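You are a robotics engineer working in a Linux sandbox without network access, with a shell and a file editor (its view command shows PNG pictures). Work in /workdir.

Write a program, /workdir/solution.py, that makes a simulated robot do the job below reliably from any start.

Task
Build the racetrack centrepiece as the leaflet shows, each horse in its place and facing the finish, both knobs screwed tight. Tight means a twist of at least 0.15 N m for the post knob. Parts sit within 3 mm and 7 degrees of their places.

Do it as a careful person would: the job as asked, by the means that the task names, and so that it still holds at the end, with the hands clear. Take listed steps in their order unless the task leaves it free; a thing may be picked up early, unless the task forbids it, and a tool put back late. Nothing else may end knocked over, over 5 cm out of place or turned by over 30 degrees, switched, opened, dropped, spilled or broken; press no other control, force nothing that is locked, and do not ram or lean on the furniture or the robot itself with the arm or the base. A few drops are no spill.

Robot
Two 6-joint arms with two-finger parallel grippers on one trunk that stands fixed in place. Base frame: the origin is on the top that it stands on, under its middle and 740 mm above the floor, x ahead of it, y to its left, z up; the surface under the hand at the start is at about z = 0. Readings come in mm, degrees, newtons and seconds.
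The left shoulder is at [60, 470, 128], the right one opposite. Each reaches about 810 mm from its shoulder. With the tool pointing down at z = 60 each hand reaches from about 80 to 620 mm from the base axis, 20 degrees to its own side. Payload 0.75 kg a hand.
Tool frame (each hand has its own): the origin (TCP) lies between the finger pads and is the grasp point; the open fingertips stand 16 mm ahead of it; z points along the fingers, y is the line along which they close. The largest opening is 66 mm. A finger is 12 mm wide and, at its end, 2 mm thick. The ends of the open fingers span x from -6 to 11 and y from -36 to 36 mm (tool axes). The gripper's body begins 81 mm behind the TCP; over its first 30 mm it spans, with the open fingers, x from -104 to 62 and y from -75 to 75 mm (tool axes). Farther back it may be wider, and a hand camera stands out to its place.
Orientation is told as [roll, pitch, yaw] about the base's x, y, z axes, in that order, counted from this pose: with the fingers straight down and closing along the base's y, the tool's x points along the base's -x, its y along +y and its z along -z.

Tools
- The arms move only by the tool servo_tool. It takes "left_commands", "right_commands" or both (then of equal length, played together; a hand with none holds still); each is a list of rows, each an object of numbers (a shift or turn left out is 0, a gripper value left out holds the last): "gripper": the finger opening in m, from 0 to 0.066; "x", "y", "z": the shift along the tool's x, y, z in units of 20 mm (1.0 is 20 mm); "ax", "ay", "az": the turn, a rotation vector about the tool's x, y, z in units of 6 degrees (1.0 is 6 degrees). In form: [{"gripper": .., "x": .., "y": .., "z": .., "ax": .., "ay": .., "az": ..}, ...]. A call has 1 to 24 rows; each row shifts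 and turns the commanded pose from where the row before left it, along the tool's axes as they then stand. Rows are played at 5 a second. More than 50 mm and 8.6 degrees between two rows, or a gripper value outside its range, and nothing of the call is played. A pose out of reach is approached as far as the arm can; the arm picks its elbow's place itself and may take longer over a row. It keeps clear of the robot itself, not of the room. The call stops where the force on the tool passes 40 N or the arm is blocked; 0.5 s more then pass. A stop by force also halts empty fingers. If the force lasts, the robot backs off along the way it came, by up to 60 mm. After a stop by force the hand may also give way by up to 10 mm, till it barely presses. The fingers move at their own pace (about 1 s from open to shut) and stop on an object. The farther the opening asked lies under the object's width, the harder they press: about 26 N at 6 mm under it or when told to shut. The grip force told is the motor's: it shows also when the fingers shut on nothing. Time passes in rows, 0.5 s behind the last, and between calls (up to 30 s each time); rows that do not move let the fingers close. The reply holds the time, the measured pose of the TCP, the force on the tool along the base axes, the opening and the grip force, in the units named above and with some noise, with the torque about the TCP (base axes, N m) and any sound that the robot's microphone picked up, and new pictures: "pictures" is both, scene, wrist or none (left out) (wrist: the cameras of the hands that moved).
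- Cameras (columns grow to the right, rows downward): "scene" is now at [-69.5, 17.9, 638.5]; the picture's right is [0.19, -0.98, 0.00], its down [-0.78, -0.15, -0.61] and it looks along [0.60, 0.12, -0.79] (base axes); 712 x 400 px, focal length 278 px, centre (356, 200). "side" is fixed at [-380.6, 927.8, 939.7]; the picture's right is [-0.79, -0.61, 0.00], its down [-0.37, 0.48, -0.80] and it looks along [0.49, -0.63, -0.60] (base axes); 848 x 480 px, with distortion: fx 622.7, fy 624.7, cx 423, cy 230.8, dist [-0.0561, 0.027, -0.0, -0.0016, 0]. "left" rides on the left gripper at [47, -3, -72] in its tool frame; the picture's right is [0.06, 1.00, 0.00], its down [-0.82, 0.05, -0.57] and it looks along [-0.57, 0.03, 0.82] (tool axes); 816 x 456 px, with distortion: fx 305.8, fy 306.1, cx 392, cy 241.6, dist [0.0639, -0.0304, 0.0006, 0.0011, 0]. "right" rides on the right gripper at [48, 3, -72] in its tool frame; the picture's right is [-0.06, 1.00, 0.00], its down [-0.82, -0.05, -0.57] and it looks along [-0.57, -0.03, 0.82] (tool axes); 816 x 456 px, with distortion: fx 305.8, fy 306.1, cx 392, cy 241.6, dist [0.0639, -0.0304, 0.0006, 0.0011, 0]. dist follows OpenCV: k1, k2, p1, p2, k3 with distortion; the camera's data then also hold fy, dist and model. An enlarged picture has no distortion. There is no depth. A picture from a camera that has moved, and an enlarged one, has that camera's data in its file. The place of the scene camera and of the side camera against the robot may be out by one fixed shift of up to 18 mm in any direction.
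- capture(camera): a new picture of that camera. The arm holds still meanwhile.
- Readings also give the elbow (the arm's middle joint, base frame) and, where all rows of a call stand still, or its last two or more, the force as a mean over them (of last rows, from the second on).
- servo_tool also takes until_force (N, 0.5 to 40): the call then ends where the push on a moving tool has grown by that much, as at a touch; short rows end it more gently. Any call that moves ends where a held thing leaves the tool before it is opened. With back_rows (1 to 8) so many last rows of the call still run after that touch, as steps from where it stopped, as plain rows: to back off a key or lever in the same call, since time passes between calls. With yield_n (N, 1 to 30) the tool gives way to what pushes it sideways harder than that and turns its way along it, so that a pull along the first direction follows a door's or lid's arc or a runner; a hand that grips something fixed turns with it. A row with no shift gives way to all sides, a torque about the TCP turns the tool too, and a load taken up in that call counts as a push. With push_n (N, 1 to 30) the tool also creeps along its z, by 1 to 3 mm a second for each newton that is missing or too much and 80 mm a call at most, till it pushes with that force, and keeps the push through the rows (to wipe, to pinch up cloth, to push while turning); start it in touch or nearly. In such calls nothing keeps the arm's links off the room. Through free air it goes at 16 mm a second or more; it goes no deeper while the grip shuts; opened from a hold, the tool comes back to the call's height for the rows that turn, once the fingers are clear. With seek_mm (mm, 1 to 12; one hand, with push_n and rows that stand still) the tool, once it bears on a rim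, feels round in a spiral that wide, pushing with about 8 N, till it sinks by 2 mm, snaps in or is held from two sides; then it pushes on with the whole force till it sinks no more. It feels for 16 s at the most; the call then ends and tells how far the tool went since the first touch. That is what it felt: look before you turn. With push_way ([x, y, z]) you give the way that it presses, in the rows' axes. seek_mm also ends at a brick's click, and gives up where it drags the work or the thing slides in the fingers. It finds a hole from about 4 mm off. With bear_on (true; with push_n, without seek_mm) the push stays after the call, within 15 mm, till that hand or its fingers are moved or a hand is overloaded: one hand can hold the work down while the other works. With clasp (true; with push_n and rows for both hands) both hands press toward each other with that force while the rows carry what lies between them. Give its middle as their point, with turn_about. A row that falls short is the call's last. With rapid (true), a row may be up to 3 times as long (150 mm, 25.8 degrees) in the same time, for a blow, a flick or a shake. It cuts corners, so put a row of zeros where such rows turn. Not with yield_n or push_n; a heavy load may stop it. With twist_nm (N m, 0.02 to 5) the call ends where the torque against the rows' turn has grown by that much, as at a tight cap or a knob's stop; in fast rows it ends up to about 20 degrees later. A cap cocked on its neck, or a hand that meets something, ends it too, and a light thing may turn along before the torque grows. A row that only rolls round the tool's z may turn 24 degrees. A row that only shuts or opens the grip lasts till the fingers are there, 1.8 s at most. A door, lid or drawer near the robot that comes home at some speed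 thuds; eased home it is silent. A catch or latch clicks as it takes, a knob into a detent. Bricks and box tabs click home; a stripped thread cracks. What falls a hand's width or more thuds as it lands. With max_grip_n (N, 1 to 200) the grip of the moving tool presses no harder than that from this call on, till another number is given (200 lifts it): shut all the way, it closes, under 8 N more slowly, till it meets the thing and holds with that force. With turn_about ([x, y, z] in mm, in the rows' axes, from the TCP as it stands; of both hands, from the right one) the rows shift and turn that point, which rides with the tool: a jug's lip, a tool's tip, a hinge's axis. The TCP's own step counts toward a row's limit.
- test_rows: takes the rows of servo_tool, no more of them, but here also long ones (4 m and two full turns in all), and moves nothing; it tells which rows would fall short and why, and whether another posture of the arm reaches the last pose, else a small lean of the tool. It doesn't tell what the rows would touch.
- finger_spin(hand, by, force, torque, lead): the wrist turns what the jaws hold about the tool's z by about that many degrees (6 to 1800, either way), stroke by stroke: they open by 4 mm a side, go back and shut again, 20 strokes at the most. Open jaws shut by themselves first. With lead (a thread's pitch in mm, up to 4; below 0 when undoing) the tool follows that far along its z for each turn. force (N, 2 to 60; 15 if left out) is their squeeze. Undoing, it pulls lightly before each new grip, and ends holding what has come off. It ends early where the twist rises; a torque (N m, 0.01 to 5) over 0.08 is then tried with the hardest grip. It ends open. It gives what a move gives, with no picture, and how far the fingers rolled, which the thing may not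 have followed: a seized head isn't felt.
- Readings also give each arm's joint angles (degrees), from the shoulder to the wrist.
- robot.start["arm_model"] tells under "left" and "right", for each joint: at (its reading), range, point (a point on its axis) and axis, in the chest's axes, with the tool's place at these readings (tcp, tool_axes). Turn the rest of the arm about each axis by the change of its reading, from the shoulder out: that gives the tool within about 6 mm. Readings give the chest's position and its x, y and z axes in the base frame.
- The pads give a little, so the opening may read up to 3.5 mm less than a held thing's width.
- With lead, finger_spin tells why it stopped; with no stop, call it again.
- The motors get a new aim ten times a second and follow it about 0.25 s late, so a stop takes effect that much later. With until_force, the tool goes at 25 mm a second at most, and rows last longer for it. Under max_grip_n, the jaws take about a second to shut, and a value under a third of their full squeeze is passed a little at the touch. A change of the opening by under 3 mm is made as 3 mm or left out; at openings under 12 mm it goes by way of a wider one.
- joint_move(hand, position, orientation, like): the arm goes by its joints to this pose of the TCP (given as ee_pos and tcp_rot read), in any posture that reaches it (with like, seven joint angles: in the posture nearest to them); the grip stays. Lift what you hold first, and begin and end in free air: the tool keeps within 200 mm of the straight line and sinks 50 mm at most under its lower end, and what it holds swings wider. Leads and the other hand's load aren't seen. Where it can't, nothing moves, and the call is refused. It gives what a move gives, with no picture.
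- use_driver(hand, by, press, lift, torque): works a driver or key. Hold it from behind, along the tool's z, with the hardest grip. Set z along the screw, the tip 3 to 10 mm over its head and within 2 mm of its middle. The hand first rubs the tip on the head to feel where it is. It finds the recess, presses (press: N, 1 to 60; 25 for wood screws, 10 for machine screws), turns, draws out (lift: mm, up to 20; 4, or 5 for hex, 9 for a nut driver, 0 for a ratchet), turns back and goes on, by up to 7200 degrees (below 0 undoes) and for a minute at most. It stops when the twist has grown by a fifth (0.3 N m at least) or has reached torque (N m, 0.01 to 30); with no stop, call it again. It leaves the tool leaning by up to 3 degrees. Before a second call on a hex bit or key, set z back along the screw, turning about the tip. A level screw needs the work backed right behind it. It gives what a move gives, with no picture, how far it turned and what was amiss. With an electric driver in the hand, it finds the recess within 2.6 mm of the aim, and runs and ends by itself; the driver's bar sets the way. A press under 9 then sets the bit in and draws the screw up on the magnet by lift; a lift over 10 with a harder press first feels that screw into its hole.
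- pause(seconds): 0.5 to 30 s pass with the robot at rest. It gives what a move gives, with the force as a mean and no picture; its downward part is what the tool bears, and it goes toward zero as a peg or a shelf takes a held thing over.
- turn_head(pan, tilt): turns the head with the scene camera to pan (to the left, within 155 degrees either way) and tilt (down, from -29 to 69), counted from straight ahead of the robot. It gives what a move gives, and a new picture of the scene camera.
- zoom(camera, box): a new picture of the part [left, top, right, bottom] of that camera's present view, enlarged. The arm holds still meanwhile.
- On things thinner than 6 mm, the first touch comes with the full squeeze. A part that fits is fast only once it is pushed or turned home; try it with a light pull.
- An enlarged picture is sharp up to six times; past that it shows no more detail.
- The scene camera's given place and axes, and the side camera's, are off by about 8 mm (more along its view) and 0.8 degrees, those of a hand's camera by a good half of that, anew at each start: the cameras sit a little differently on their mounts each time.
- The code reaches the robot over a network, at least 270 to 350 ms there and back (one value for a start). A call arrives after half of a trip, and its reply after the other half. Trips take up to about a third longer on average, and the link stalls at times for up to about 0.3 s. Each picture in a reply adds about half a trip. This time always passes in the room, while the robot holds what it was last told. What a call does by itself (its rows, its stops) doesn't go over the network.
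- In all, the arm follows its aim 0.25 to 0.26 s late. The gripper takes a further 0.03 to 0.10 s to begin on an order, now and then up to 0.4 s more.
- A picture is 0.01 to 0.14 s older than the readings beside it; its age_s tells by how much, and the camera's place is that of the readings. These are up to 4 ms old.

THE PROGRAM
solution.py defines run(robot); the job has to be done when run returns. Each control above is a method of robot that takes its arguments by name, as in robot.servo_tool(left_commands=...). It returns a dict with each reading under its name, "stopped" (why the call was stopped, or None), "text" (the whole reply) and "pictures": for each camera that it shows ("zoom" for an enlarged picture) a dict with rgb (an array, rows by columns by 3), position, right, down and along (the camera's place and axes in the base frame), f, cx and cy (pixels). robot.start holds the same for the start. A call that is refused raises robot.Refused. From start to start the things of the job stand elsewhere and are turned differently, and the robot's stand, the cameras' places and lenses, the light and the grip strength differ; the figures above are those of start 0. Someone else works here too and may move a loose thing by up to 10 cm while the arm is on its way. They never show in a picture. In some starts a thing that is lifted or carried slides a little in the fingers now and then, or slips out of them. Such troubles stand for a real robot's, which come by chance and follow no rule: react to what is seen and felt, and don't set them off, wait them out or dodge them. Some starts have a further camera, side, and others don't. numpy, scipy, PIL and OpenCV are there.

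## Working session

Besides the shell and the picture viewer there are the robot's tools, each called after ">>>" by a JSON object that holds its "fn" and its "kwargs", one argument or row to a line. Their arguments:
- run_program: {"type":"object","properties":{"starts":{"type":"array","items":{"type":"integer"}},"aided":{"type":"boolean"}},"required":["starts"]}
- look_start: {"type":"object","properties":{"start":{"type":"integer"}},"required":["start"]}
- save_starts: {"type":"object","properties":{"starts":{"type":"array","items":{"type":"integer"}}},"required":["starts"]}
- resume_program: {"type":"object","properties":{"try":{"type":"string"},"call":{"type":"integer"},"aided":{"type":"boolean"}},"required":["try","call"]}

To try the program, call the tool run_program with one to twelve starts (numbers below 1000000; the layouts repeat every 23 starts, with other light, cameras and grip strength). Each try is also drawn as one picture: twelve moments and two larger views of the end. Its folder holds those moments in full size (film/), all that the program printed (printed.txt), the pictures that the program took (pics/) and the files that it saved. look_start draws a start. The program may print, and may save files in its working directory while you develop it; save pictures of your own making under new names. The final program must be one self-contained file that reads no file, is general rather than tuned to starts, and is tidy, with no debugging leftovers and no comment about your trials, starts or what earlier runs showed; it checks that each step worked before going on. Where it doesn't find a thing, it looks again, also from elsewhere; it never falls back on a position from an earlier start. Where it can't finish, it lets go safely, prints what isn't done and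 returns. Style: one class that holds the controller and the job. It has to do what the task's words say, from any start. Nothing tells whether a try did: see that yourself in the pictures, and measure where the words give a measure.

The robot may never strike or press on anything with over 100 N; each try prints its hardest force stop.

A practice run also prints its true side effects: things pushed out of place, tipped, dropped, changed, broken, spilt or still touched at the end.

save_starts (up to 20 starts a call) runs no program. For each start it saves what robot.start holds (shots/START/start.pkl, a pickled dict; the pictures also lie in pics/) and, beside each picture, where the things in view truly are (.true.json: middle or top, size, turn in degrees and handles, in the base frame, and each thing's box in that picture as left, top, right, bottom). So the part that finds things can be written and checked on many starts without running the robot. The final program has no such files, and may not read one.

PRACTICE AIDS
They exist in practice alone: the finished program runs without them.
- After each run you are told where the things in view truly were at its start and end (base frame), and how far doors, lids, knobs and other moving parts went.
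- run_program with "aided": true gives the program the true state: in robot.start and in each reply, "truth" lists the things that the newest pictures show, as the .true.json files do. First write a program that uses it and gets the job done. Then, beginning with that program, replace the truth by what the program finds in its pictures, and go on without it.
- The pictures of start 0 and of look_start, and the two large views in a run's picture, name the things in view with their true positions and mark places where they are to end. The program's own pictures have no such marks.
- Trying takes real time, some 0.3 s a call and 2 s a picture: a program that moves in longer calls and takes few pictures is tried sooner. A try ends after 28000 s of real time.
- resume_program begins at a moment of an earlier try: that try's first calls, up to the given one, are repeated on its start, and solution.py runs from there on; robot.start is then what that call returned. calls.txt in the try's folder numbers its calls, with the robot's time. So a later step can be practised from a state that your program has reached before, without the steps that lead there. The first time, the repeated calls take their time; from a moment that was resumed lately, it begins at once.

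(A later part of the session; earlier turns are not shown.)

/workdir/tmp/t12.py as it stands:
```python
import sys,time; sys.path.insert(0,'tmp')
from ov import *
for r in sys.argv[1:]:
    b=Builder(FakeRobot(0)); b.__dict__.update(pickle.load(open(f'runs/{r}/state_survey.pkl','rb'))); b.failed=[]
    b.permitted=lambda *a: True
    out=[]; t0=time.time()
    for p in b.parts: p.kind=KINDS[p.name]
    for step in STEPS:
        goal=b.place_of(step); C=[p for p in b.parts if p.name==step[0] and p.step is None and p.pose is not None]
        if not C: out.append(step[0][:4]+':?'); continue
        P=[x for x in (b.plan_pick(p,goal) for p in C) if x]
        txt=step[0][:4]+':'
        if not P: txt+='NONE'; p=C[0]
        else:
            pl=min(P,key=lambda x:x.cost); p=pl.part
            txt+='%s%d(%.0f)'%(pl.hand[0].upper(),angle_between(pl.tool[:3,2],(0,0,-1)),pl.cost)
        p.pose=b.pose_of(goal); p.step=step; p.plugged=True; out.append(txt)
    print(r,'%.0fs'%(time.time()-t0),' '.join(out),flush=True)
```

```bash
cd /workdir && cat src/40_find.py src/30_plan.py
```

```text
    # ------------------------------------------------------------ finding the parts

    def panorama(self):
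        """The scene camera's whole view, put together from nine enlargements."""
        whole = self.scene_view(self.call("capture", camera="scene"), "scene")
        height, width = whole.rgb.shape[:2]
        view = Record(rgb=cv2.resize(whole.rgb, None, fx=3, fy=3), pose=whole.pose, dist=whole.dist, mask=1.0,
                      focal=whole.focal * 3, centre=whole.centre * 3 + 1)
        columns, rows = (np.round(np.linspace(0, size, 4)).astype(int).tolist() for size in (width, height))
        for top, bottom in zip(rows, rows[1:]):
            for left, right in zip(columns, columns[1:]):
                tile = self.scene_view(self.call("zoom", camera="scene", box=[left, top, right, bottom]), "zoom")
                gain = whole.rgb[top:bottom, left:right].mean((0, 1)) / tile.rgb.mean((0, 1))
                scale = view.focal / tile.focal
                cv2.warpAffine((tile.rgb * gain).clip(0, 255).astype(np.uint8),
                               np.c_[np.diag(scale), view.centre - scale * tile.centre],
                               view.rgb.shape[1::-1], view.rgb, cv2.INTER_LINEAR, cv2.BORDER_TRANSPARENT)
        return view

    def floor_at(self, points):
        """The height of the table, the board or a tray under points."""
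        height = np.zeros(np.shape(points)[:-1])
        for shape, pose in self.floors()[1:]:
            local = carry(inv(pose), points)[..., :2]
            over = np.all((local > shape.corners.min(0)[:2]) & (local < shape.corners.max(0)[:2]), -1)
            height = np.where(over, pose[2, 3], height)
        return height

    def grounds(self):
        """The corners of the evenly coloured faces that parts may lie on."""
        slabs = [carry(pose, shape.corners) for shape, pose in self.floors()[1:]]
        return slabs + [slab[1::2] for slab in slabs] + [carry(self.board, strip) for strip in GRASS.solids]

    def screens(self, view, without=()):
        """All that may hide something in a view, as (shape, pose, margin)."""
        shapes = [(shape, pose, 1.0) for shape, pose in self.lying_about(without)]
        shapes += [(*fixture, 0.0) for fixture in self.fixtures()] + [(*floor, -2.0) for floor in self.floors()[1:]]
        for hand in HANDS:
            palm, tips, *links = self.arm_shapes(hand)
            own = norm(carry(palm[1], self.arm[hand].mount[:3, 3]) - view.pose[:3, 3]) < 20
            shapes += [(*tips, 1.0)] if own else [(*tips, 2.0), (*palm, 4.0)] + [(*link, 0.0) for link in links]
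        return shapes

    @staticmethod
    def fit_resting(kind, pose, looks, slack, **options):
        """Fits a part that rests on something level."""
        yaw = 0 if kind.round and abs(pose[2, 2]) > 0.99 else np.degrees(slack / kind.shape.radius) * 1.3
        return fit_shape(kind.shape, pose, looks, (slack, slack, kind is not TRAY, 0, 0, yaw), **options)

    def seeds(self, kind, view, found, near, within):
        """The points on the table, and those on the board and the trays, where a paint map is densest."""
        grid = carry(self.bench, np.stack(np.meshgrid(np.arange(*WORK_X, 3.0), np.arange(*WORK_Y, 3.0), 0), -1)[:, :, 0])
        grid[..., 2] = self.floor_at(grid) + 14
        pixels = project(view, grid)
        seen = in_picture(view, pixels) & (unit(grid - view.pose[:3, 3]) @ view.pose[:3, 2] > 0.5)
        if near is not None:
            seen &= norm(grid[..., :2] - near[:2], axis=-1) < within
        density = cv2.GaussianBlur(sample(found, pixels) * seen, (0, 0), kind.shape.radius / 9)
        window = np.ones((int(kind.shape.radius / 4) * 2 + 1,) * 2, np.uint8)
        peaks = (density >= cv2.dilate(density, window)) & (density > 0.11)
        points = grid[peaks][np.argsort(-density[peaks])]
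        raised = self.floor_at(points) > 0
        return np.r_[points[~raised][:8], points[raised][:8]]

    def unexplained(self, kind, view, screens):
        """Where a view shows a kind's paint on nothing that is known."""
        known = [(shape, pose) for shape, pose, margin in screens if margin >= 0] + [(SURROUNDINGS, self.bench)]
        if kind.paint not in ("black", "white"):
            known = [(shape, pose) for shape, pose in known if shape.coats[0] not in ("black", "glossy", "table")]
        if kind is TRAY:
            return cv2.morphologyEx(paint_map(view, kind.paint, known + [(BOARD, self.board)]), cv2.MORPH_CLOSE, np.ones((25, 25)))
        found = paint_map(view, kind.paint, known, self.grounds())
        if kind.paint == "leaves":  # A bush on its head shows only a rim of them.
            return np.minimum(2.5 * cv2.GaussianBlur(found, (0, 0), 4 * view.focal[0] / view.pose[2, 3]), 1)
        return found

    def search(self, kind, view, near=None, within=50.0, without=(), guesses=()):
        """Fits of a resting part at guessed poses and on a view's unexplained patches of its paint, best first."""
        looks = [(view, self.screens(view, without))]
        found = self.unexplained(kind, *looks[0])
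        around = turn(2, np.arange(0, 360, 45)) @ (0 if near is None else kind.shape.radius / 2, 0, 0)
        groups = [[(pose, -0.1)] for pose in guesses] + [
            placings(kind, view, found, seed, floor) for seed in self.seeds(kind, view, found, near, within)
            for floor in np.unique(self.floor_at(seed + around))]
        fits = []
        for group in filter(None, groups):
            trials = [(self.fit_resting(kind, pose, looks, 3.0, passes=2, count=110), handicap) for pose, handicap in group]
            first, handicap = max(trials, key=lambda trial: trial[0].score - trial[1])
            away = unit((first.pose[:3, 3] - view.pose[:3, 3]) * (1, 1, 0)) * min(kind.shape.radius / 8, 9)
            centre = shift(*carry(first.pose, kind.centre))
            ends = centre @ frame(turn(2, [0] if kind.round or first.pose[2, 2] > 0.99 else [0, 180])) @ inv(centre) @ first.pose
            best = max((self.fit_resting(kind, shift(*(away * way)) @ pose, looks, 2.0) for pose in ends for way in (0, -1, 1)),
                       key=lambda fit: fit.score)
            best.centre = carry(best.pose, kind.centre)
            best.cover = sample(found, project(view, carry(best.pose, kind.core))).mean()
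            best.worth = best.score - handicap - 0.5 * max(0.8 - best.share, 0) - max(0.5 - best.cover, 0) * (handicap >= 0)
            fits.append(best)
        return sorted(fits, key=lambda fit: -fit.worth)

    def search_tumbled(self, kind, views, near, without, guesses):
        """The best fit to several views of a part that lies near a point in any attitude."""
        looks = [(view, self.screens(view, without)) for view in views]
        maps = [(view, self.unexplained(kind, view, screens)) for view, screens in looks]
        resting_fits = [fit for view in views for fit in self.search(kind, view, near, without=without)[:1]]

        def loosely(pose, slack, **options):
            doubt = np.repeat([slack, np.degrees(slack / min(kind.shape.radius, 30))], 3)
            return fit_shape(kind.shape, pose, looks, doubt, least_grain=1.0, **options)

        def judged(pose, handicap):
            fits = [fit_shape(kind.shape, pose, [look], (2.2, 2.2, 2.2, 0, 0, 0)) for look in looks]
            corners = carry(pose, kind.shape.corners)
            cover = np.mean([sample(found, project(view, carry(pose, kind.core))) for view, found in maps])
            score = sum(fit.score * fit.share for fit in fits) / max(sum(fit.share for fit in fits), 0.8)
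            worth = score - handicap - max(0.4 - cover, 0) + min(corners[:, 2].min() + 3, 0) / 30
            return Record(pose=pose, worth=worth, info=np.array([fit.score for fit in fits] + [cover, handicap]))  #D
            return Record(pose=pose, worth=worth)

        trials = [loosely(pose, 2.5, passes=2, count=70) for pose in tumblings(kind, maps, near)]
        steady = [self.fit_resting(kind, pose, looks, 2.5, least_grain=1.0) for pose in [fit.pose for fit in resting_fits] + guesses]
        free = [loosely(fit.pose, 2.5) for fit in steady + sorted(trials, key=lambda fit: -fit.score)[:8]]
        return max([judged(fit.pose, 0) for fit in resting_fits + steady] + [judged(fit.pose, 0.06) for fit in free],
                   key=lambda fit: fit.worth)

    def slots(self, name):
        """Where parts of this kind may sit in the trays."""
        trays = [pose for tray in self.trays for pose in tray @ TRAY.symmetry if pose[:3, 0] @ self.bench[:3, 0] > 0.5]
        return [tray @ shift(x, y) for tray in trays for x, y in SLOTS.get(name, ())]

    def seats(self, name):
        """The leaflet's places for parts of this kind that are still free."""
        return [self.pose_of(self.place_of(step)) for step in STEPS if step[0] == name and not self.part_at(step)]

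    def note_parts(self, view):
        """Gives the parts whose places are unknown the best fits in a view, paint by paint."""
        for paint in PAINTS:
            lost = [part for part in self.parts if part.pose is None and part.kind.paint == paint]
            fits = [(fit.worth + KINDS[name].shape.radius / 400, name, fit.pose) for name in {part.name for part in lost}
                    for fit in self.search(KINDS[name], view, guesses=self.slots(name)) if fit.worth > 0.48]
            for _, name, pose in sorted(fits, key=lambda fit: -fit[0]):
                core = carry(pose, KINDS[name].core)
                part = next((part for part in lost if part.name == name and part.pose is None), None)
                if part and all(np.isfinite(enters(other.kind.shape, other.pose, view.pose[:3, 3], core, 1.5)).mean() < 0.45
                                for other in lost if other.pose is not None):
                    part.pose = pose

    def note_trays(self, view):
        """Finds the two trays; what stands in one that has been moved goes along with it."""
        before, found = self.trays, []
        self.trays = []
        rough = [fit.pose for fit in self.search(TRAY, view, without=self.parts)[:3]]
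        guesses = [pose @ motion((x, y, 0, 0, 0, yaw)) for pose in rough for x, y, yaw in product((-9, 0, 9), (-9, 0, 9), (-4, 0, 4))]
        for fit in self.search(TRAY, view, without=self.parts, guesses=before or guesses):
            if fit.score > 0.48 and len(found) < 2 and all(norm((fit.pose - tray)[:2, 3]) > 180 for tray in found):
                found.append(fit.pose)
        self.trays = found if len(found) >= len(before) else before
        for old in before:
            new = min((pose for tray in self.trays for pose in tray @ TRAY.symmetry), key=lambda pose: norm(amount(inv(old) @ pose)))
            print("  tray", amount(inv(old) @ new))  #D
            for part in self.parts:
                if part.pose is not None and np.abs((inv(old) @ part.pose)[:2, 3]).max() < 100 and 12 < norm(amount(inv(old) @ new)) < 150:
                    part.pose = new @ inv(old) @ part.pose

    def survey(self):
        """Finds the leaflet, the trays and the parts."""
        view = self.first_view = self.panorama()
        self.bench = self.board.copy()
        self.leaflet = self.bench @ shift(-150, 190, -BOARD_HEIGHT)
        screens = [screen for screen in self.screens(view) if screen[0] is not LEAFLET]
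        starts = [self.leaflet @ motion((x, y, 0, 0, 0, yaw)) for x, y, yaw in product(range(-72, 97, 24), (-14, 10), (-2, 2))]
        fits = [fit_shape(LEAFLET, pose, [(view, screens)], (8, 8, 0, 0, 0, 2), passes=4, least_grain=1.5) for pose in starts]
        self.leaflet = max(fits, key=lambda fit: fit.score).pose
        self.note_trays(view)
        self.note_parts(view)

    def lookalikes(self, part):
        """The loose parts of other kinds that this one may be mistaken for."""
        return [other for other in self.parts if other.step is None and other.name != part.name
                and other.kind.round and other.kind.paint == part.kind.paint]

    def leads(self, part, view, least, likely=0.65):
        """The best poses for a lost part in a view, each with whether it is a likely one."""
        fits = self.search(part.kind, view, without=self.lookalikes(part), guesses=self.slots(part.name) + self.seats(part.name))
        print("  leads", *["%.2f/%.2f %s" % (fit.worth, fit.cover, fit.centre.round()) for fit in fits if fit.cover > 0.35][:3])  #D
        return [(fit.pose, fit.worth > likely) for fit in fits if fit.worth > least and fit.cover > 0.35][:3]

    def examine(self, part, lead, likely):
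        """Looks from up to three sides at a pose that a lost part may have; tells whether it was found there.

        A poor match that has come to nothing twice before is passed over."""
        rivals, views, spot = self.lookalikes(part), [], carry(lead, part.kind.centre)
        guesses = [pose for pose in self.slots(part.name) + self.seats(part.name) + [lead]
                   if norm(carry(pose, part.kind.centre) - spot) < 40]
        fits = []
        while len(views) < (3 if fits else 1 + likely) and (view := self.close_view(spot, 150 + part.kind.shape.radius, views)):
            views.append(view)
            if not fits:
                fits = [fit for fit in self.search(part.kind, view, spot, without=rivals, guesses=guesses) if fit.cover > 0.25]
                spot = fits[0].centre if fits else spot
                print(f"  [{self.ncall}] lead", spot, *["%.2f %.2f" % (fit.worth, fit.cover) for fit in fits[:1]])  #D
        if not fits:
            return False
        fit = self.search_tumbled(part.kind, views, spot, rivals, guesses)
        print("  examined %.2f" % fit.worth, fit.info, amount(fit.pose))  #D
        if fit.worth < 0.55 - 0.1 * likely + 0.1 * (len(views) == 1) or any(
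                self.search_tumbled(KINDS[name], views, spot, rivals, []).worth > fit.worth for name in {rival.name for rival in rivals}):
            return False
        if fit.worth < 0.65:
            self.doubtful_finds.append(spot)
            if np.sum(norm(self.doubtful_finds - spot, axis=1) < part.kind.shape.radius) > 2:
                return False
        looks = [(view, self.screens(view)) for view in views]
        part.pose, part.examined = right_way_up(part.name, fit.pose, looks), True
        for rival in rivals:
            if rival.pose is not None and norm(carry(rival.pose, rival.kind.centre) - spot) < 20:
                rival.pose = None
        return True

    def shown(self, view, points, farthest=np.inf):
        """Which points a view shows."""
        rays = points - view.pose[:3, 3]
        return (in_picture(view, project(view, points), 25) & (unit(rays) @ view.pose[:3, 2] > 0.6)
                & (norm(rays, axis=1) < farthest) & in_sight(view.pose[:3, 3], points, self.screens(view)))

    def clues(self, part):
        """Poses that a lost part may have, each with whether it is a likely one.

        First come what has newly turned up in the head's view and where the part was last, then all the rest of
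        that view, and then a hand's camera goes over the whole bench."""
        view = self.panorama()
        self.note_trays(view)
        print(f"[{self.ncall}] LOCATE", part.name, "t", self.reading["t"])  #D
        cells = carry(self.bench, np.stack(np.meshgrid(np.arange(*WORK_X, 50) + 25, np.arange(*WORK_Y, 50) + 25, 5), -1).reshape(-1, 3))
        cells = cells[np.all([depth_in(shape, carry(inv(pose), cells)).min(1) > 10
                              for shape, pose in self.fixtures() + [(SURROUNDINGS, self.bench)]], 0)]
        cells = cells[np.argsort(self.shown(view, cells), kind="stable")]
        clues = self.leads(part, view, 0.2)
        if part.last is not None:
            clues = self.leads(part, changed_since(view, self.first_view), 0.1, 0.1) + [(part.last, True)] + clues
        yield from clues
        while len(cells):
            view, cells = self.close_view(cells[0], 260), cells[1:]
            if view is not None:
                cells = cells[~self.shown(view, cells, 420)]
                yield from self.leads(part, view, 0.3)

    def locate(self, part):
        """Looks for a part whose place is unknown."""
        for hand in HANDS:
            self.park(hand)
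        self.follow_board()
        tried = []
        for lead, likely in self.clues(part):
            spot = carry(lead, part.kind.centre)
            if sum(norm(spot - other) < 30 for other in tried) <= likely:
                tried.append(spot)
                if self.examine(part, lead, likely):
                    return
        self.doubtful_finds = []
        raise Trouble(f"a {part.name} was not found", weight=8)
    # ------------------------------------------------------------ keeping clear

    def arm_shapes(self, hand):
        """The arm as it stands, as (shape, pose) pairs."""
        arm = self.arm[hand]
        elbow, wrist, tool = self.links(hand, self.joints(hand))
        shapes = [(PALM_SHAPE, tool), (fingers(round(self.opening(hand))), tool)]
        for start, end, shape in ((arm.shoulder, elbow, UPPER_ARM), (elbow, wrist, FOREARM)):
            x, y = unit(end - start), unit(np.cross((0, 0, 1), wrist - arm.shoulder))
            shapes.append((shape, frame(np.c_[x, y, np.cross(x, y)], start)))
        return shapes

    def floors(self):
        return [(TABLE, np.eye(4)), (BOARD, self.board)] + [(TRAY.shape, tray) for tray in self.trays]

    def fixtures(self):
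        return ([(LEAFLET, self.leaflet), (POLE, np.eye(4))]
                + [(ARM_BASE, shift(*self.arm[hand].shoulder[:2])) for hand in HANDS])

    def lying_about(self, without=()):
        return [(part.kind.shape, part.pose) for part in self.parts
                if part.pose is not None and not any(part is other for other in without)]

    def world(self, hand, without=(), other_parked=False):
        """The planes of all that this hand has to keep clear of."""
        def planes(shapes):
            return np.concatenate([shape.bulk @ inv(pose) for shape, pose in shapes])

        loose = self.lying_about(without) + [(SURROUNDINGS, self.bench)]
        other = [] if other_parked else self.arm_shapes(OTHER[hand])
        own_base = [(KEEP_OUT, shift(*self.arm[hand].shoulder[:2]))]
        return Record(floors=planes(self.floors()), things=planes(loose + self.fixtures() + other + own_base),
                      by_links=planes(loose + self.fixtures()[:2] + other))

    def clearances(self, hand, world, joints, opening, load=None):
        """Columns: fingers to floors, fingers to things, palm and links to floors, to things, to the arm itself."""
        arm = self.arm[hand]
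        elbow, wrist, tool = self.links(hand, joints)
        tips = fingers(round(opening)).skins + ([] if load is None else [load])
        balls = np.linspace(np.broadcast_to(arm.shoulder, elbow.shape), elbow, 7)[2:], np.linspace(elbow, wrist, 7)[1:]
        links = (np.concatenate(balls) @ world.by_links[..., :3].reshape(-1, 3).T + world.by_links[..., 3].ravel())
        links = links.reshape(links.shape[:2] + world.by_links.shape[:2]).max(3).min((0, 2)) - 38
        corners = carry(tool, np.concatenate([PALM[0], PALM[2], PALM[3]]))
        own = []
        for start, end, radius in ((arm.shoulder, elbow, 36), (elbow, wrist, 24)):
            start, axis = np.broadcast_to(start, end.shape)[:, None], (end - start)[:, None]
            share = np.clip(np.sum((corners - start) * axis, -1) / np.sum(axis * axis, -1), 0, 1)
            own.append(norm(corners - start - share[..., None] * axis, axis=-1).min(1) - radius)
        return np.stack([gaps(world.floors, tool, tips, 80.0), gaps(world.things, tool, tips),
                         gaps(world.floors, tool, PALM_SKIN),
                         np.minimum(gaps(world.things, tool, PALM_SKIN), links), np.min(own, 0)], 1)

    def strain(self, hand, joints):
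        """How awkward a posture is; inf where the arm cannot be trusted to take it."""
        arm = self.arm[hand]
        joints = np.asarray(joints, float)
        motors = joints - arm.offsets
        fold = motors[..., 2] - arm.bend
        low, high = arm.limits + [[25], [-25]] * np.array([1, 0.2, 0.3, 3.2, 0.1, 0.2])
        with np.errstate(invalid="ignore"):
            fine = np.all((motors > low) & (motors < high), -1) & (motors[..., 4] > 20) & (fold > 17)
        cost = ((np.maximum(45 - fold, 0) / 20) ** 2 + (np.maximum(np.abs(motors[..., 4] - 75) - 30, 0) / 20) ** 2
                + (motors[..., 3] / 75) ** 2 + (motors[..., 5] / 220) ** 2 + (np.maximum(fold - 140, 0) / 20) ** 2)
        return np.where(fine, cost, np.inf)

    def raised(self, hand, joints, height):
        """The posture with the tool that much higher, drawn in as far as the arm needs."""
        arm = self.arm[hand]
        pose = shift(z=height) @ self.forward(hand, joints)
        wrist = pose[:3, 3] - pose[:3, 2] * arm.hand - arm.shoulder
        longest = max(580, norm(wrist - (0, 0, height)))
        excess = max(norm(wrist[:2]) - np.sqrt(max(longest ** 2 - wrist[2] ** 2, 0)), 0)
        return self.inverse(hand, shift(*(-excess * unit(wrist[:2]))) @ pose)

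    def route(self, hand, goal, world, opening, load=None):
        """Waypoints of joint angles that lead to the goal with as much room to spare as can be had, or None."""
        start = self.joints(hand)
        ends = self.clearances(hand, world, np.array([start, goal]), opening, load)
        places = self.forward(hand, np.array([start, goal]))[:, :3, 3]
        scale = np.array([9, 8, 6, 2.5, 3, 1.5])
        known = {}

        def is_free(a, b, growth):
            key = a.tobytes() + b.tobytes()
            if key not in known:
                steps = np.linspace(a, b, int(norm((b - a) * scale) / 18) + 2)
                known[key] = (norm(self.forward(hand, steps)[:, None, :3, 3] - places, axis=2),
                              self.clearances(hand, world, steps, opening, load))
            away, room = known[key]
            eased = np.minimum(ends - 2, 0.7 * ends)[None] + growth * np.maximum(away - 25, 0)[..., None]
            return np.all(room > np.minimum(eased.min(1), np.array([200, 125, 230, 125, 27]) * growth))

        def options(joints):
            poses = [self.raised(hand, joints, height) for height in (35, 70, 120, 190, 270)]
            poses += [self.inverse(hand, self.forward(hand, joints) @ shift(z=-back)) for back in (60, 130)]
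            return [[]] + [[q] for q in poses if np.isfinite(self.strain(hand, q))]

        middles = [[]]
        for waist, roll in ((start, start), (goal, goal), ((start + goal) / 2,) * 2, (start, goal), (goal, start)):
            for reach, height in ((330, 260), (330, 380), (460, 300)):
                middle = self.inverse(hand, self.tool_frame(hand, self.arm[hand].shoulder * (1, 1, 0) + (reach, 0, height), 15))
                middles.append([np.r_[waist[0], middle[1:5], roll[5]]])
        paths = [[start, *a, *m, *b, goal] for a, m, b in product(options(start), middles, options(goal))]
        paths.sort(key=lambda path: norm(np.diff(path, axis=0) * scale, axis=1).sum() + 20 * len(path))
        for growth, path in product((0.22, 0.12, 0.05), paths):
            if all(is_free(a, b, growth) for a, b in zip(path, path[1:])):
                print("  route", growth, len(path)) if growth < 0.2 else 0  #D
                return path[1:]
        return None

    def travel(self, hand, goal, opening=None):
        """Takes the hand, with what it holds, through free air to a posture."""
        held = self.arm[hand].held
        width = max(self.opening(hand), opening or 0)
        load = None if held is None else carry(held.in_hand, held.part.kind.shape.corners)
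        path = self.route(hand, goal, self.world(hand, [held.part] if held else []), width, load)
        if path is None:
            raise Trouble(f"no free way for the {hand} arm")
        self.swing(hand, *path, grip=opening)
        self.restart_command(hand, goal)

    def close_view(self, point, distance, earlier=()):
        """A hand camera's view of a point, clear of the fingers and from another side than earlier views; or None."""
        bearing, slant, roll, farther = (grid.ravel() for grid in np.meshgrid(
            np.arange(0, 360, 30), (12, 30, 48), np.arange(0, 360, 45), (0, 50, 110)))
        rays = turn(2, bearing) @ turn(1, -slant) @ turn(2, roll) @ TOOL_DOWN
        cameras = frame(rays @ turn(1, 18), point - (distance + farther[:, None]) * rays[..., 2])
        fresh = in_sight(point + (0, 0, 8), cameras[:, :3, 3], [(*thing, 0.0) for thing in self.lying_about() + self.fixtures()])
        for view in earlier:
            fresh &= angle_between(rays[..., 2], point - view.pose[:3, 3]) > 38
        options = []
        for hand in HANDS:
            joints = self.inverse(hand, cameras @ shift(*-self.arm[hand].mount[:3, 3]))
            cost = self.strain(hand, joints) + slant / 50 + farther / 20 + np.abs(joints - self.joints(hand)).max(1) / 100
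            live = np.flatnonzero(fresh & np.isfinite(cost))
            if len(live):
                room = self.clearances(hand, self.world(hand, other_parked=True), joints[live], WIDEST)
                options += [(cost[k], hand, joints[k]) for k in live[np.all(room > (55, 25, 55, 25, 10), 1)]]
        if not options:
            return None
        _, hand, joints = min(options, key=lambda option: option[0])
        self.park(OTHER[hand])
        self.travel(hand, joints, WIDEST)
        return self.wrist_view(hand)
```

```bash
cd /workdir && cat src/10_core.py src/50_hold.py
```

```text
class Builder:
    """Holds the controller and the job."""

    def __init__(self, robot):
        self.robot = robot
        self.reading = dict(robot.start)
        self.arm = {hand: self.describe_arm(hand) for hand in HANDS}
        self.board = None
        self.scene_pose = None
        self.sightings = []
        self.gains = dict.fromkeys(CAMERAS, 1.0)
        self.parts = [Record(name=name, kind=KINDS[name], pose=None, last=None, examined=False, plugged=False,
                             step=None, tight=False) for name, *_ in STEPS]
        self.trays = []
        self.failed = []
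        self.doubtful_finds = []
        self.bench = self.leaflet = self.first_view = None

    # ------------------------------------------------------------ talking to the robot

    def call(self, control, **arguments):
        try:
            reply = getattr(self.robot, control)(**arguments)
        except self.robot.Refused as refusal:
            print("  REFUSED", control, str(refusal)[:150])  #D
            raise Trouble(f"{control} was refused: {refusal}") from refusal
        self.reading.update(reply)
        if "the commanded pose is now the measured one" in reply["text"]:
            for hand in HANDS:
                if hand + "_commands" in arguments or arguments.get("hand") == hand:
                    self.arm[hand].command = self.read_pose(hand)
        return reply

    def read_pose(self, hand):
        angles = Rotation.from_euler("xyz", self.reading[hand + "_tcp_rot"], degrees=True)
        return frame(angles.as_matrix() @ TOOL_DOWN, self.reading[hand + "_ee_pos"])

    def read_joints(self, hand):
        """The motors' angles; those worked out from the tool's pose are the finer ones."""
        told = np.array(self.reading[hand + "_joint angles"])[JOINTS]
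        fine = self.inverse(hand, self.read_pose(hand))
        return fine if np.all(np.abs(fine - told) < 1.0) else told

    def opening(self, hand):
        return self.reading[hand + "_gripper_width"]

    # ------------------------------------------------------------ kinematics

    def describe_arm(self, hand):
        start = self.robot.start
        model = start["arm_model"][hand]
        point, at = np.array(model["point"]), model["at"]
        upper = point[3] - point[1]
        ahead = np.cross(model["axis"][1], (0, 0, 1))
        arm = Record(
            side=np.sign(model["axis"][0][2]), shoulder=point[1] + start["chest position"],
            upper=norm(upper), fore=norm(point[5] - point[3]), hand=norm(point[5] - model["tcp"]),
            bend=np.degrees(np.arctan2(upper @ ahead, upper[2])) - at[1],
            limits=np.array(model["range"])[JOINTS].T,
            offsets=np.zeros(6), sag=np.zeros(3), picture=start["pictures"][hand],
            told_mount=inv(self.read_pose(hand)) @ told_pose(start["pictures"][hand]),
            command=self.read_pose(hand), held=None)
        arm.mount = arm.told_mount
        return arm

    def links(self, hand, joints):
        """Elbow, wrist and tool frame for joint angles (any leading shape)."""
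        arm = self.arm[hand]
        q = np.moveaxis(np.asarray(joints, float), -1, 0)
        waist = turn(2, arm.side * q[0])
        elbow = arm.shoulder + (waist @ turn(1, q[1] + arm.bend))[..., 2] * arm.upper
        forearm = waist @ turn(1, q[1] + q[2] - 90)
        wrist = elbow + forearm[..., 0] * arm.fore
        tool = forearm @ turn(0, arm.side * q[3]) @ turn(1, q[4]) @ turn(0, arm.side * q[5]) @ TOOL_ON_WRIST
        return elbow, wrist, frame(tool, wrist + tool[..., 2] * arm.hand)

    def forward(self, hand, joints):
        return self.links(hand, joints)[2]

    def inverse(self, hand, pose):
        """Joint angles for tool frames, elbow up and wrist bent down; NaN out of reach."""
        arm = self.arm[hand]
        wrist = pose[..., :3, 3] - pose[..., :3, 2] * arm.hand - arm.shoulder
        span, waist = norm(wrist, axis=-1), heading(wrist)
        with np.errstate(invalid="ignore"):
            fold = np.arccos((span ** 2 - arm.upper ** 2 - arm.fore ** 2) / (2 * arm.upper * arm.fore))
            rise = np.arccos((span ** 2 + arm.upper ** 2 - arm.fore ** 2) / (2 * span * arm.upper))
        shoulder = np.degrees(np.arccos(wrist[..., 2] / span) - rise) - arm.bend
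        elbow = np.degrees(fold) + arm.bend
        forearm = turn(2, waist) @ turn(1, shoulder + elbow - 90)
        rest = np.swapaxes(forearm, -1, -2) @ pose[..., :3, :3] @ TOOL_ON_WRIST.T
        return np.stack([arm.side * waist, shoulder, elbow,
                         arm.side * np.degrees(np.arctan2(rest[..., 1, 0], -rest[..., 2, 0])),
                         np.degrees(np.arccos(np.clip(rest[..., 0, 0], -1, 1))),
                         arm.side * np.degrees(np.arctan2(rest[..., 0, 1], rest[..., 0, 2]))], -1)

    def joint_error(self, hand, joints, offsets=None, sag=None):
        """How far the links stand from the motors' readings: fixed offsets and sag under their weight."""
        arm = self.arm[hand]
        offsets, sag = (arm.offsets, arm.sag) if offsets is None else (offsets, sag)
        elbow, wrist, tool = self.links(hand, joints)
        out = unit((wrist - arm.shoulder) * (1, 1, 0))
        middle = (wrist + tool[..., :3, 3]) / 2
        error = np.broadcast_to(offsets, np.shape(joints)).copy()
        error[..., 1] += sag[0] * (np.sum((middle - arm.shoulder) * out, -1) - 450) / 450
        error[..., 2] += sag[1] * (np.sum((middle - elbow) * out, -1) - 290) / 290
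        error[..., 4] += sag[2] * np.sum(tool[..., :3, 2] * out, -1)
        return error

    def joints(self, hand):
        """The links' true angles."""
        motors = self.read_joints(hand)
        return motors + self.joint_error(hand, motors)

    def tool(self, hand):
        """The tool's true frame."""
        return self.forward(hand, self.joints(hand))

    # ------------------------------------------------------------ moving

    def rows_to(self, hand, aims, grip=None):
        """servo_tool rows that lead the commanded pose through these motor angles."""
        arm = self.arm[hand]
        rows = []
        for target in self.forward(hand, aims):
            whole = amount(inv(arm.command) @ target)
            pieces = int(max(norm(whole[:3]) / 49, norm(whole[3:]) / 8.5)) + 1
            for pose in blend(arm.command, target, np.arange(1, pieces + 1) / pieces):
                rows.append(row_between(arm.command, pose))
                arm.command = pose
        if grip is not None:
            rows[0]["gripper"] = float(np.clip(grip, 0, WIDEST)) / 1000
        return rows

    def permitted(self, hand, tools):
        """Whether the robot, which keeps its hands off its own body, would take a hand through these tool frames."""
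        arm, postures = self.arm[hand], self.inverse(hand, tools)
        if norm((tools[:, :3, 3] - arm.shoulder)[:, :2], axis=1).min() > 280:
            return True
        aims = self.with_lag(hand, np.r_[np.linspace(self.joints(hand), postures[0], 12)[1:], postures[1:]])
        poses = [arm.command, *self.forward(hand, aims)]
        rows = [row_between(*pair) for pair in zip(poses, poses[1:])]
        return "fall short" not in self.call("test_rows", **{hand + "_commands": rows})["text"]

    def restart_command(self, hand, joints):
        """A short move by the joints, after which the commanded pose is exactly known; tells whether it was made."""
        arm = self.arm[hand]
        aim = self.with_lag(hand, [joints])[-1]
        before, arm.command = arm.command, self.forward(hand, aim)
        angles = Rotation.from_matrix(arm.command[:3, :3] @ TOOL_DOWN).as_euler("xyz", degrees=True)
        try:
            self.call("joint_move", hand=hand, position=arm.command[:3, 3].tolist(), orientation=angles.tolist(),
                      like=np.insert(aim, 2, 0).tolist())
        except Trouble:
            arm.command = before
            return False
        return True

    def nudge(self, hand, pose):
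        """Moves the tool by a few millimetres through free air, as exactly as the arm can."""
        joints = self.inverse(hand, pose)
        if np.isnan(joints).any() or not self.restart_command(hand, joints):
            self.glide(hand, pose, speed=5, rest=1)

    def friction(self, hand, joints):
        """How far the aims have to lead the motors to bear the arm's weight, and how much more to move them."""
        arm = self.arm[hand]
        elbow, wrist, tool = self.links(hand, joints)
        out = unit((wrist - arm.shoulder) * (1, 1, 0))
        levers = np.array([elbow - arm.shoulder, wrist - elbow, tool[:3, 3] - wrist]) @ out / 300
        load = np.array([0, levers @ (1, 0.75, 0.3), levers @ (0, 0.32, 0.15), 0, 0.35 * levers[2], 0])
        return -load, np.array([0.17, 0.33 + 0.6 * abs(load[1]), 0.41, 0.22, 0.21, 0.22])

    def with_lag(self, hand, path):
        """Motor aims that make the links follow a path in spite of friction; the first only takes up the slack."""
        path = np.asarray(path, float)
        wanted = path - self.joint_error(hand, path - self.arm[hand].offsets)
        stands = self.read_joints(hand)
        weight, drag = self.friction(hand, stands)
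        way = np.zeros(6)
        aims = [stands + weight + 0.8 * drag * np.clip((wanted[0] - stands) / 0.1, -1, 1)]
        for angles in wanted:
            moves = np.abs(angles - stands) > 0.06
            way = np.where(moves, np.sign(angles - stands), way)
            stands = np.where(moves | (way * (angles - stands) > 0), angles, stands)
            weight, drag = self.friction(hand, stands)
            aims.append(stands + weight + way * drag)
        return np.array(aims)

    def follow(self, hand, path, grip=None, rest=0, picture=False, **options):
        """Plays a path of true joint angles, one a row."""
        arm = self.arm[hand]
        if np.isnan(path).any():
            raise Trouble(f"the {hand} arm does not reach")
        rows = self.rows_to(hand, self.with_lag(hand, path), grip) + [{}] * rest
        while rows:
            batch, rows = rows[:24], rows[24:]
            extra = {"pictures": "wrist"} if picture and not rows else {}
            reply = self.call("servo_tool", **{hand + "_commands": batch}, **options, **extra)
            short = "out of reach" in reply["text"]
            if short:
                self.failed.append((hand, arm.command))
            if short or reply["stopped"]:
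                self.restart_command(hand, self.joints(hand))
                break
        self.check_hold(hand)
        if short or reply["stopped"]:
            raise Trouble(f"the {hand} arm was stopped on its way")
        return reply

    def check_hold(self, hand):
        arm = self.arm[hand]
        if arm.held and self.opening(hand) < 0.3 * arm.held.width:
            part, arm.held = arm.held.part, None
            raise Trouble(f"the {part.name} slipped out", lost=part)

    def pace(self, hand, waypoints, speed=40.0, spin=8.0):
        """Cuts a path of joint angles into rows of at most speed mm and spin degrees, easing in and out."""
        waypoints = np.asarray(waypoints, float)
        if np.isnan(waypoints).any():
            raise Trouble(f"the {hand} arm does not reach")
        fine = np.concatenate([np.linspace(a, b, 12, endpoint=False) for a, b in zip(waypoints, waypoints[1:])]
                              + [waypoints[-1:]])
        poses = self.forward(hand, fine)
        steps = amount(inv(poses[:-1]) @ poses[1:])
        cost = np.max([norm(steps[:, :3], axis=1) / speed, norm(steps[:, 3:], axis=1) / spin,
                       np.abs(np.diff(fine, axis=0)).max(1) / (1.8 * spin)], 0)
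        done = np.r_[0, np.cumsum(cost + 1e-9)]
        if done[-1] > 2:
            marks = np.r_[np.linspace(0.5, done[-1] - 0.6, int(np.ceil(done[-1] - 1.1)) + 1), done[-1] - 0.12, done[-1]]
        else:
            marks = np.linspace(0, done[-1], int(np.ceil(done[-1])) + 1)[1:]
        return np.stack([np.interp(marks, done, column) for column in fine.T], -1)

    def swing(self, hand, *waypoints, speed=40.0, spin=8.0, **options):
        """Moves by the joints through waypoints."""
        return self.follow(hand, self.pace(hand, [self.joints(hand), *waypoints], speed, spin), **options)

    def line(self, hand, start, end):
        """Joint angles along the tool's straight way between two frames."""
        step = amount(inv(start) @ end)
        count = int(max(norm(step[:3]) / 15, norm(step[3:]) / 8)) + 1
        return self.inverse(hand, blend(start, end, np.arange(1, count + 1) / count))

    def glide(self, hand, pose, speed=12.0, spin=4.0, **options):
        """Moves the tool straight to a frame."""
        return self.swing(hand, *self.line(hand, self.tool(hand), pose), speed=speed, spin=spin, **options)

    def roll(self, hand, degrees):
        """Turns the last joint alone."""
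        count = int(abs(degrees) / 23) + 1
        self.arm[hand].command = self.arm[hand].command @ frame(turn(2, degrees))
        return self.call("servo_tool", **{hand + "_commands": [{"az": float(degrees) / count / 6}] * count})

    def grip(self, hand, width, **options):
        return self.call("servo_tool", **{hand + "_commands": [{"gripper": float(np.clip(width, 0, WIDEST)) / 1000}]},
                         **options)


    # ------------------------------------------------------------ choosing grasps and stations

    def hold_costs(self, hand, world, tools, widths, lift, leeway=0.0):
        """How awkward it is to come to each of these tool frames, to stand there and to rise from it."""
        slant = angle_between(tools[:, :3, 2], (0, 0, -1))
        stages = [self.inverse(hand, poses) for poses in (tools, tools @ shift(z=-APPROACH), shift(z=lift + HOVER) @ tools)]
        cost = np.max([self.strain(hand, joints) for joints in stages], 0) + (slant / 40) ** 2
        cost += np.degrees(np.arcsin(np.abs(tools[:, 2, 1]).clip(0, 1))) / 20
        with np.errstate(invalid="ignore"):
            cost[(slant > 65) | (np.ptp(stages, axis=0).max(1) > 60)] = np.inf
        for width in np.unique(widths):
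            rooms = []
            for joints in stages:
                live = np.flatnonzero(np.isfinite(cost) & (widths == width))
                if len(live):
                    room = np.full((len(cost), 5), np.inf)
                    room[live] = self.clearances(hand, world, joints[live], width + 12)
                    cost[np.any(room < LEAST_ROOM * (1 - leeway) - leeway, 1)] = np.inf
                    rooms.append(room)
            if rooms:
                lack = np.maximum(GOOD_ROOM - np.min(rooms, 0), 0) / (GOOD_ROOM - LEAST_ROOM)
                cost += 2 * np.sum(lack ** 2, 1)
        failed = [tool for who, tool in self.failed if who == hand]
        for tool in failed:
            near = (norm(tools[:, :3, 3] - tool[:3, 3], axis=1) < 20) & (np.einsum("nij,ij->n", tools[:, :3, :3], tool[:3, :3]) > 2.8)
            cost[near] += 6
        return cost

    def grasp_costs(self, hand, part, place, grasps, widths, leeway=0.0):
        """For each twist of a part at a place and each of these grasps: how awkward it is for a hand."""
        tools = (self.pose_of(place) @ part.kind.symmetry)[:, None] @ grasps
        slant = angle_between(grasps[:, :3, 2], (0, 0, -1))
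        cost = np.tile(np.where(slant < 16 + 5 * leeway, slant / 2, np.inf) if place.screwed else 0 * slant, (len(tools), 1))
        cost += norm(carry(grasps, [(0, 0, 11)])[:, 0, ::2] - part.kind.holds[0][:2], axis=1) / 50 + 8 * (widths > 45)
        live = np.isfinite(cost)
        cost[live] += self.hold_costs(hand, self.world(hand, [part], other_parked=True), tools[live],
                                      np.broadcast_to(widths, cost.shape)[live], place.lift, leeway)
        if place.screwed:
            blocked = np.maximum.accumulate([np.roll(np.isinf(cost), ahead, 0) for ahead in range(1, 15)])
            cost += 2 * blocked.mean(0)
        return cost

    def grasp_table(self, part, place, skew=np.eye(4), leeway=0.0):
        """The costs of all of a part's grasps at a place, by hand, twist and grasp."""
        return np.array([self.grasp_costs(hand, part, place, part.kind.grasps @ skew, part.kind.widths, leeway) for hand in HANDS])

    def room_for(self, part, poses, floors=()):
        """How far a part in each of these poses would be from everything else."""
        shapes = self.lying_about([part]) + self.fixtures() + [(SURROUNDINGS, self.bench), *floors]
        solids = np.concatenate([shape.bulk @ inv(pose) for shape, pose in shapes])
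        return gaps(solids, poses, [skin(block(*zip(part.kind.shape.corners.min(0), part.kind.shape.corners.max(0))))])

    def table_spots(self, part, rest, yaws):
        """Free places on the table that are handy for both arms, or for one."""
        spots = np.stack(np.meshgrid(np.arange(90, 560, 30), np.arange(-450, 451, 30), 0), -1).reshape(-1, 3)
        spots = spots[carry(inv(self.bench), spots)[:, 1] > WORK_Y[0] + 90]
        spans = np.array([norm(spots[:, :2] - self.arm[hand].shoulder[:2], axis=1) for hand in HANDS])
        places = []
        for yaw in yaws:
            poses = frame(turn(2, yaw), spots) @ resting(part.kind, rest, (0, 0), 0)
            room = self.room_for(part, poses, self.floors()[1:])
            for awkward in (spans.max(0), *np.abs(spans - 420)):
                places.append(poses[np.argmin(awkward + 6 * (60 - room) + 1000 * (room < 22))])
        return [Record(pose=pose, lift=0.0, plugged=False, screwed=False) for pose in places]

    def stations(self, part):
        """Where a part can be stood up to be taken again; a peg that would stick in a round hole goes into a post's socket."""
        kind = part.kind
        if kind.foot == 0:
            return self.table_spots(part, np.eye(3), [0] if kind.round else range(0, 180, 30))
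        like = KINDS["post"] if kind.snug else kind
        fitting = [self.place_of(step) for step in STEPS if np.array_equal(KINDS[step[0]].feet, like.feet)]
        return [place for place in fitting if self.room_for(part, self.pose_of(place)[None])[0] > 4]

    def place_of(self, step):
        name, point, yaw = step
        return Record(pose=frame(turn(2, yaw), point), lift=KINDS[name].sink, plugged=True, screwed=name == "knob")

    def pose_of(self, place):
        """A place in the base frame; those on the board go with it."""
        return self.board @ place.pose if place.plugged else place.pose

    def prospects(self, part, goal, thorough):
        """What it costs to get a part to its goal: from each place on the way, and from each hand and grasp.

        A knob should be taken to its stud from where it stood upright, as only then is its axis well known."""
        places = [goal] + (self.stations(part) if thorough else [])
        tables = np.array([self.grasp_table(part, place).min(1) for place in places])
        onward = np.full(len(places), ASKEW_COST * goal.screwed)
        held = tables[0] + onward[0]
        for _ in range(4 * thorough):
            onward[1:] = (tables[1:] + np.minimum(held, tables[0])).min((1, 2)) + STATION_COST
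            held = np.minimum((tables + onward[:, None, None]).min(0),
                              (swap_table(part.name) + held[::-1, None]).min(2) + HANDOVER_COST)
        return Record(places=places, onward=onward, held=held, upright=np.minimum(held, tables[0]))

    def depth_of(self, part):
        """How far a part has to be lifted to be free of the hole that it stands in."""
        if part.plugged or any(self.sits(part, step, 12) for step in STEPS):
            return part.kind.sink
        sunk = self.floor_at(part.pose[:3, 3]) - carry(part.pose, part.kind.shape.corners)[:, 2].min()
        return max(float(sunk), 0) * (part.pose[2, 2] > 0.9)

    def plan_shove(self, part):
        """The hand and the two tool frames for a push with shut fingers that leaves a part in more room, or None."""
        centre, corners = carry(part.pose, part.kind.centre), carry(part.pose, part.kind.shape.corners)
        lean, roll = (grid.ravel() for grid in np.meshgrid((-20, 0, 20, 35, 50, 62), (0, 60, -60, 180)))
        bottom, shoves = corners[:, 2].min(), []
        walls = [(shape, pose) for shape, pose in self.floors()[1:] if pose[2, 3] > bottom + 8]
        for hand, way in product(HANDS, turn(2, np.arange(0, 360, 22.5))[:, :, 0]):
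            shoulder, end = self.arm[hand].shoulder, centre + SHOVE * way
            room = self.room_for(part, frame(origin=np.outer(np.linspace(0, SHOVE, 5), way)) @ part.pose, walls)
            if room.min() < min(room[0], 2) - 2 or np.any(carry(inv(self.bench), end)[:2] < (WORK_X[0] + 80, WORK_Y[0] + 80)):
                continue
            touch = centre - 150 * way * (1 - min(enters(part.kind.shape, part.pose, centre - 150 * way, centre[None], 11)[0], 1))
            attitudes = turn(2, heading(centre - shoulder)) @ turn(1, -lean) @ turn(2, roll) @ TOOL_DOWN
            tools = [frame(attitudes, touch + way * far) @ shift(z=3 - FINGERTIPS) for far in np.linspace(0, SHOVE + 6, 3)]
            cost = np.max([self.hold_costs(hand, self.world(hand, [part], other_parked=True), stage, 0 * lean, 0, 0.5)
                           for stage in tools], 0) / 3
            cost += abs(norm((end - shoulder)[:2]) - 400) / 12 - min(room[-1], 40) / 8 + np.ptp(self.floor_at(corners + SHOVE * way)) / 3
            shoves += [Record(hand=hand, start=tools[0][k], end=tools[-1][k], cost=cost[k]) for k in np.flatnonzero(np.isfinite(cost))]
        return next((shove for shove in sorted(shoves, key=lambda shove: shove.cost)[:40]
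                     if self.permitted(shove.hand, np.array([shove.start, shove.end]))), None)

    def plan_pick(self, part, goal):
        """The hand and its tool frame on a part that begin the handiest way to a goal, or None.

        A loose part that the fingers cannot meet squarely is taken askew, and rolls into line as they shut."""
        upright = part.pose[2, 2] > 0.99
        lift = self.depth_of(part)
        place = Record(pose=part.pose, lift=lift, plugged=False, screwed=False)
        off = (part.pose - self.pose_of(goal))[:3, 3]
        wedged = part.kind.snug and norm(off[:2]) < 6 and off[2] < PEG - 3
        for leeway, angles in ((0, [0]), (0.7, [0] if lift > 4 else [0, 12, -12, 24, -24, 33, -33])):
            skews = shift(z=12) @ frame(turn(0, angles)) @ frame(origin=np.outer(12 + np.abs(angles) / 8, (0, 0, -1)))
            here = np.array([self.grasp_table(part, place, skew, leeway) + angle ** 2 / 80 for skew, angle in zip(skews, angles)])
            for thorough in (False, True):
                prospects = self.prospects(part, goal, thorough)
                totals = here + (prospects.upright if upright else prospects.held)[:, None]
                if totals.min() < 1.5 * STATION_COST:
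                    break
            for best in np.argsort(totals, None)[:min(np.isfinite(totals).sum(), 60)]:
                skew, side, twist, grasp = np.unravel_index(best, totals.shape)
                hand, tool = HANDS[side], part.pose @ part.kind.symmetry[twist] @ part.kind.grasps[grasp] @ skews[skew]
                nearer = shift(*(4 - 4 * leeway) * unit((self.arm[hand].shoulder - tool[:3, 3])[:2])) @ tool
                if self.permitted(hand, np.array([nearer @ shift(z=-APPROACH), nearer])):
                    return Record(part=part, hand=hand, tool=tool, width=part.kind.widths[grasp], lift=lift,
                                  cost=totals.flat[best], skew=skews[skew], wedged=wedged)
        return None

    def plan_carry(self, hand, goal):
        """What a hand had best do with what it holds: set it at a place, or meet the other hand; None if neither."""
        held = self.arm[hand].held
        part, grasp = held.part, inv(held.in_hand)
        options = []
        for thorough in (False, True):
            prospects = self.prospects(part, goal, thorough)
            prospects.onward[0] *= not held.stood
            for place, onward in zip(prospects.places, prospects.onward):
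                costs = self.grasp_costs(hand, part, place, grasp[None], held.width, 0.7)[:, 0]
                options.append(Record(cost=costs.min() + onward, place=place, twist=part.kind.symmetry[costs.argmin()]))
            if options[0].cost < 1.5 * STATION_COST:
                return options[0]
        costs = swap_costs(part.kind, grasp, held.width) + prospects.held[HANDS.index(OTHER[hand])] + HANDOVER_COST
        for twist, choice in zip(*np.unravel_index(np.argsort(costs, None)[:12], costs.shape)):
            taker = part.kind.symmetry[twist] @ part.kind.grasps[choice]
            if costs[twist, choice] < min(option.cost for option in options):
                cost, posture = self.meeting(hand, held.in_hand @ taker)
                options.append(Record(cost=costs[twist, choice] + cost / 3, place=None, posture=posture, taker=taker,
                                      width=part.kind.widths[choice]))
        best = min(options, key=lambda option: option.cost)
        return best if np.isfinite(best.cost) else None

    def meeting(self, hand, taker):
        """The cost and the giving arm's posture for a handover in which the other tool stands at this frame of its own."""
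        held, other = self.arm[hand].held, OTHER[hand]
        across, up = unit((0, 0, 1) - taker[:3, 2]) * np.sign(self.arm[other].shoulder[1]), -unit((0, 0, 1) + taker[:3, 2])
        pitch, roll, yaw, *point = np.random.default_rng(0).uniform((-45, -35, -55, 170, -180, 110), (45, 35, 55, 430, 180, 340), (5000, 6)).T
        givers = frame(turn(2, yaw) @ turn(0, roll) @ turn(1, pitch) @ np.array([np.cross(across, up), across, up]), np.transpose(point))
        stages = [(who, self.inverse(who, tools @ shift(z=-back)))
                  for who, tools in ((hand, givers), (other, givers @ taker)) for back in (0, APPROACH)]
        cost = sum(self.strain(who, joints) for who, joints in stages) / 2 + point[2] / 150
        order = np.argsort(cost)[:min(np.isfinite(cost).sum(), 150)]
        for who, joints in stages:
            if len(order):
                load = carry(held.in_hand, held.part.kind.shape.corners) if who == hand else None
                room = self.clearances(who, self.world(who, other_parked=True), joints[order], 50, load)
                order = order[np.all(room > (35, 25, 30, 25, 10), 1)]
        return (cost[order[0]], stages[0][1][order[0]]) if len(order) else (np.inf, None)
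```

```bash
cd /workdir && ls runs | tail -30 | tr '\n' ' '; echo; ls -la --time-style=full-iso src | head -20; cat tmp/ed.py; cat tmp/r12.sh; cat tmp/dl.sh; df -h /workdir | tail -1
```

```text
030_start53 030_start54 030_start55 030_start57 030_start69 030_start72 031_start100 031_start101 031_start102 031_start103 031_start92 031_start93 031_start94 031_start95 031_start96 031_start97 031_start98 031_start99 032_start100 032_start103 032_start12 032_start13 032_start14 032_start15 032_start16 032_start17 032_start18 032_start19 032_start20 032_start21 
total 176
drwxr-xr-x  2 agent agent  4096 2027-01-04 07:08:24.684422619 +0000 .
drwxr-xr-x 10 agent agent  4096 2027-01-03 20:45:52.483275562 +0000 ..
-rw-r--r--  1 agent agent  2641 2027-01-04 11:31:00.484924588 +0000 00_head.py
-rw-r--r--  1 agent agent  5327 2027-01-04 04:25:00.366190229 +0000 01_geom.py
-rw-r--r--  1 agent agent 15494 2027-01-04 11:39:59.482521749 +0000 02_shapes.py
-rw-r--r--  1 agent agent 16660 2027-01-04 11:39:59.482965339 +0000 03_vision.py
-rw-r--r--  1 agent agent 13318 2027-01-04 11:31:00.485108928 +0000 10_core.py
-rw-r--r--  1 agent agent 12228 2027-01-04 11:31:00.486359729 +0000 20_calib.py
-rw-r--r--  1 agent agent  8856 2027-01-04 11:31:00.485698778 +0000 30_plan.py
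-rw-r--r--  1 agent agent 16686 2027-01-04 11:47:25.398157962 +0000 40_find.py
-rw-r--r--  1 agent agent 13208 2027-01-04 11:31:00.485799678 +0000 50_hold.py
-rw-r--r--  1 agent agent 21941 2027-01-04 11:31:00.485905408 +0000 60_move.py
-rw-r--r--  1 agent agent  5487 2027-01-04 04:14:27.308225561 +0000 65_screw.py
-rw-r--r--  1 agent agent  6996 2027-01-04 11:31:08.820766060 +0000 70_job.py
-rw-r--r--  1 agent agent    44 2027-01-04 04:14:27.309326352 +0000 99_run.py

def sub(p,*pairs):
    s=open(p).read()
    for a,b in pairs:
        assert s.count(a)==1,(p,a,s.count(a))
        s=s.replace(a,b)
    open(p,'w').write(s)
def between(p,a,b,new):
    s=open(p).read(); i=s.index(a); j=s.index(b,i) if b else len(s)
    open(p,'w').write(s[:i]+new+s[j:])
export OMP_NUM_THREADS=1 OPENBLAS_NUM_THREADS=1
(python3 tmp/t12.py 026_start23 026_start47 027_start48 026_start49 027_start50 026_start51 > tmp/o1.txt 2>&1 &  python3 tmp/t12.py 026_start52 027_start53 027_start54 027_start55 026_start56 027_start57 > tmp/o2.txt 2>&1; wait); cat tmp/o1.txt tmp/o2.txt
# brief event log
grep -E "DROP|TROUBLE|LOCATE|examined|LAY|SITS|NOTE|STOP|REFUSED|SKIP|SHOVE|PICK|MOVE" $1/log.txt | python3 -c "
import sys,re
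out=[]
for l in sys.stdin:
    l=re.sub(r'\s+',' ',l.strip()); l=re.sub(r' t [\d.]+$','',l); l=re.sub(r'(\d\d|[1-9])\.\d*',r'\1',l).replace('[ ','[').replace(' ]',']').replace('0.','.')
    l=l.replace('slant ','s').replace('width ','w').replace('skew 0 ','').replace('cost ','c').replace('examined','ex').replace('TROUBLE the','!').replace('left','L').replace('right','R')
    if l.startswith('ex') and float(l.split()[1])<0.42: l='ex '+l.split()[1]
    if 'slipped out' in l or 'LOCATE' in l: continue
    if 'PICK' in l: l=l.split(' at ')[0]
    out.append(('\n' if 'PICK' in l or 'DROP ' in l else ' | ')+l[:130])
print(''.join(out))"
/dev/vda        252G   29G   53G  35% /
```

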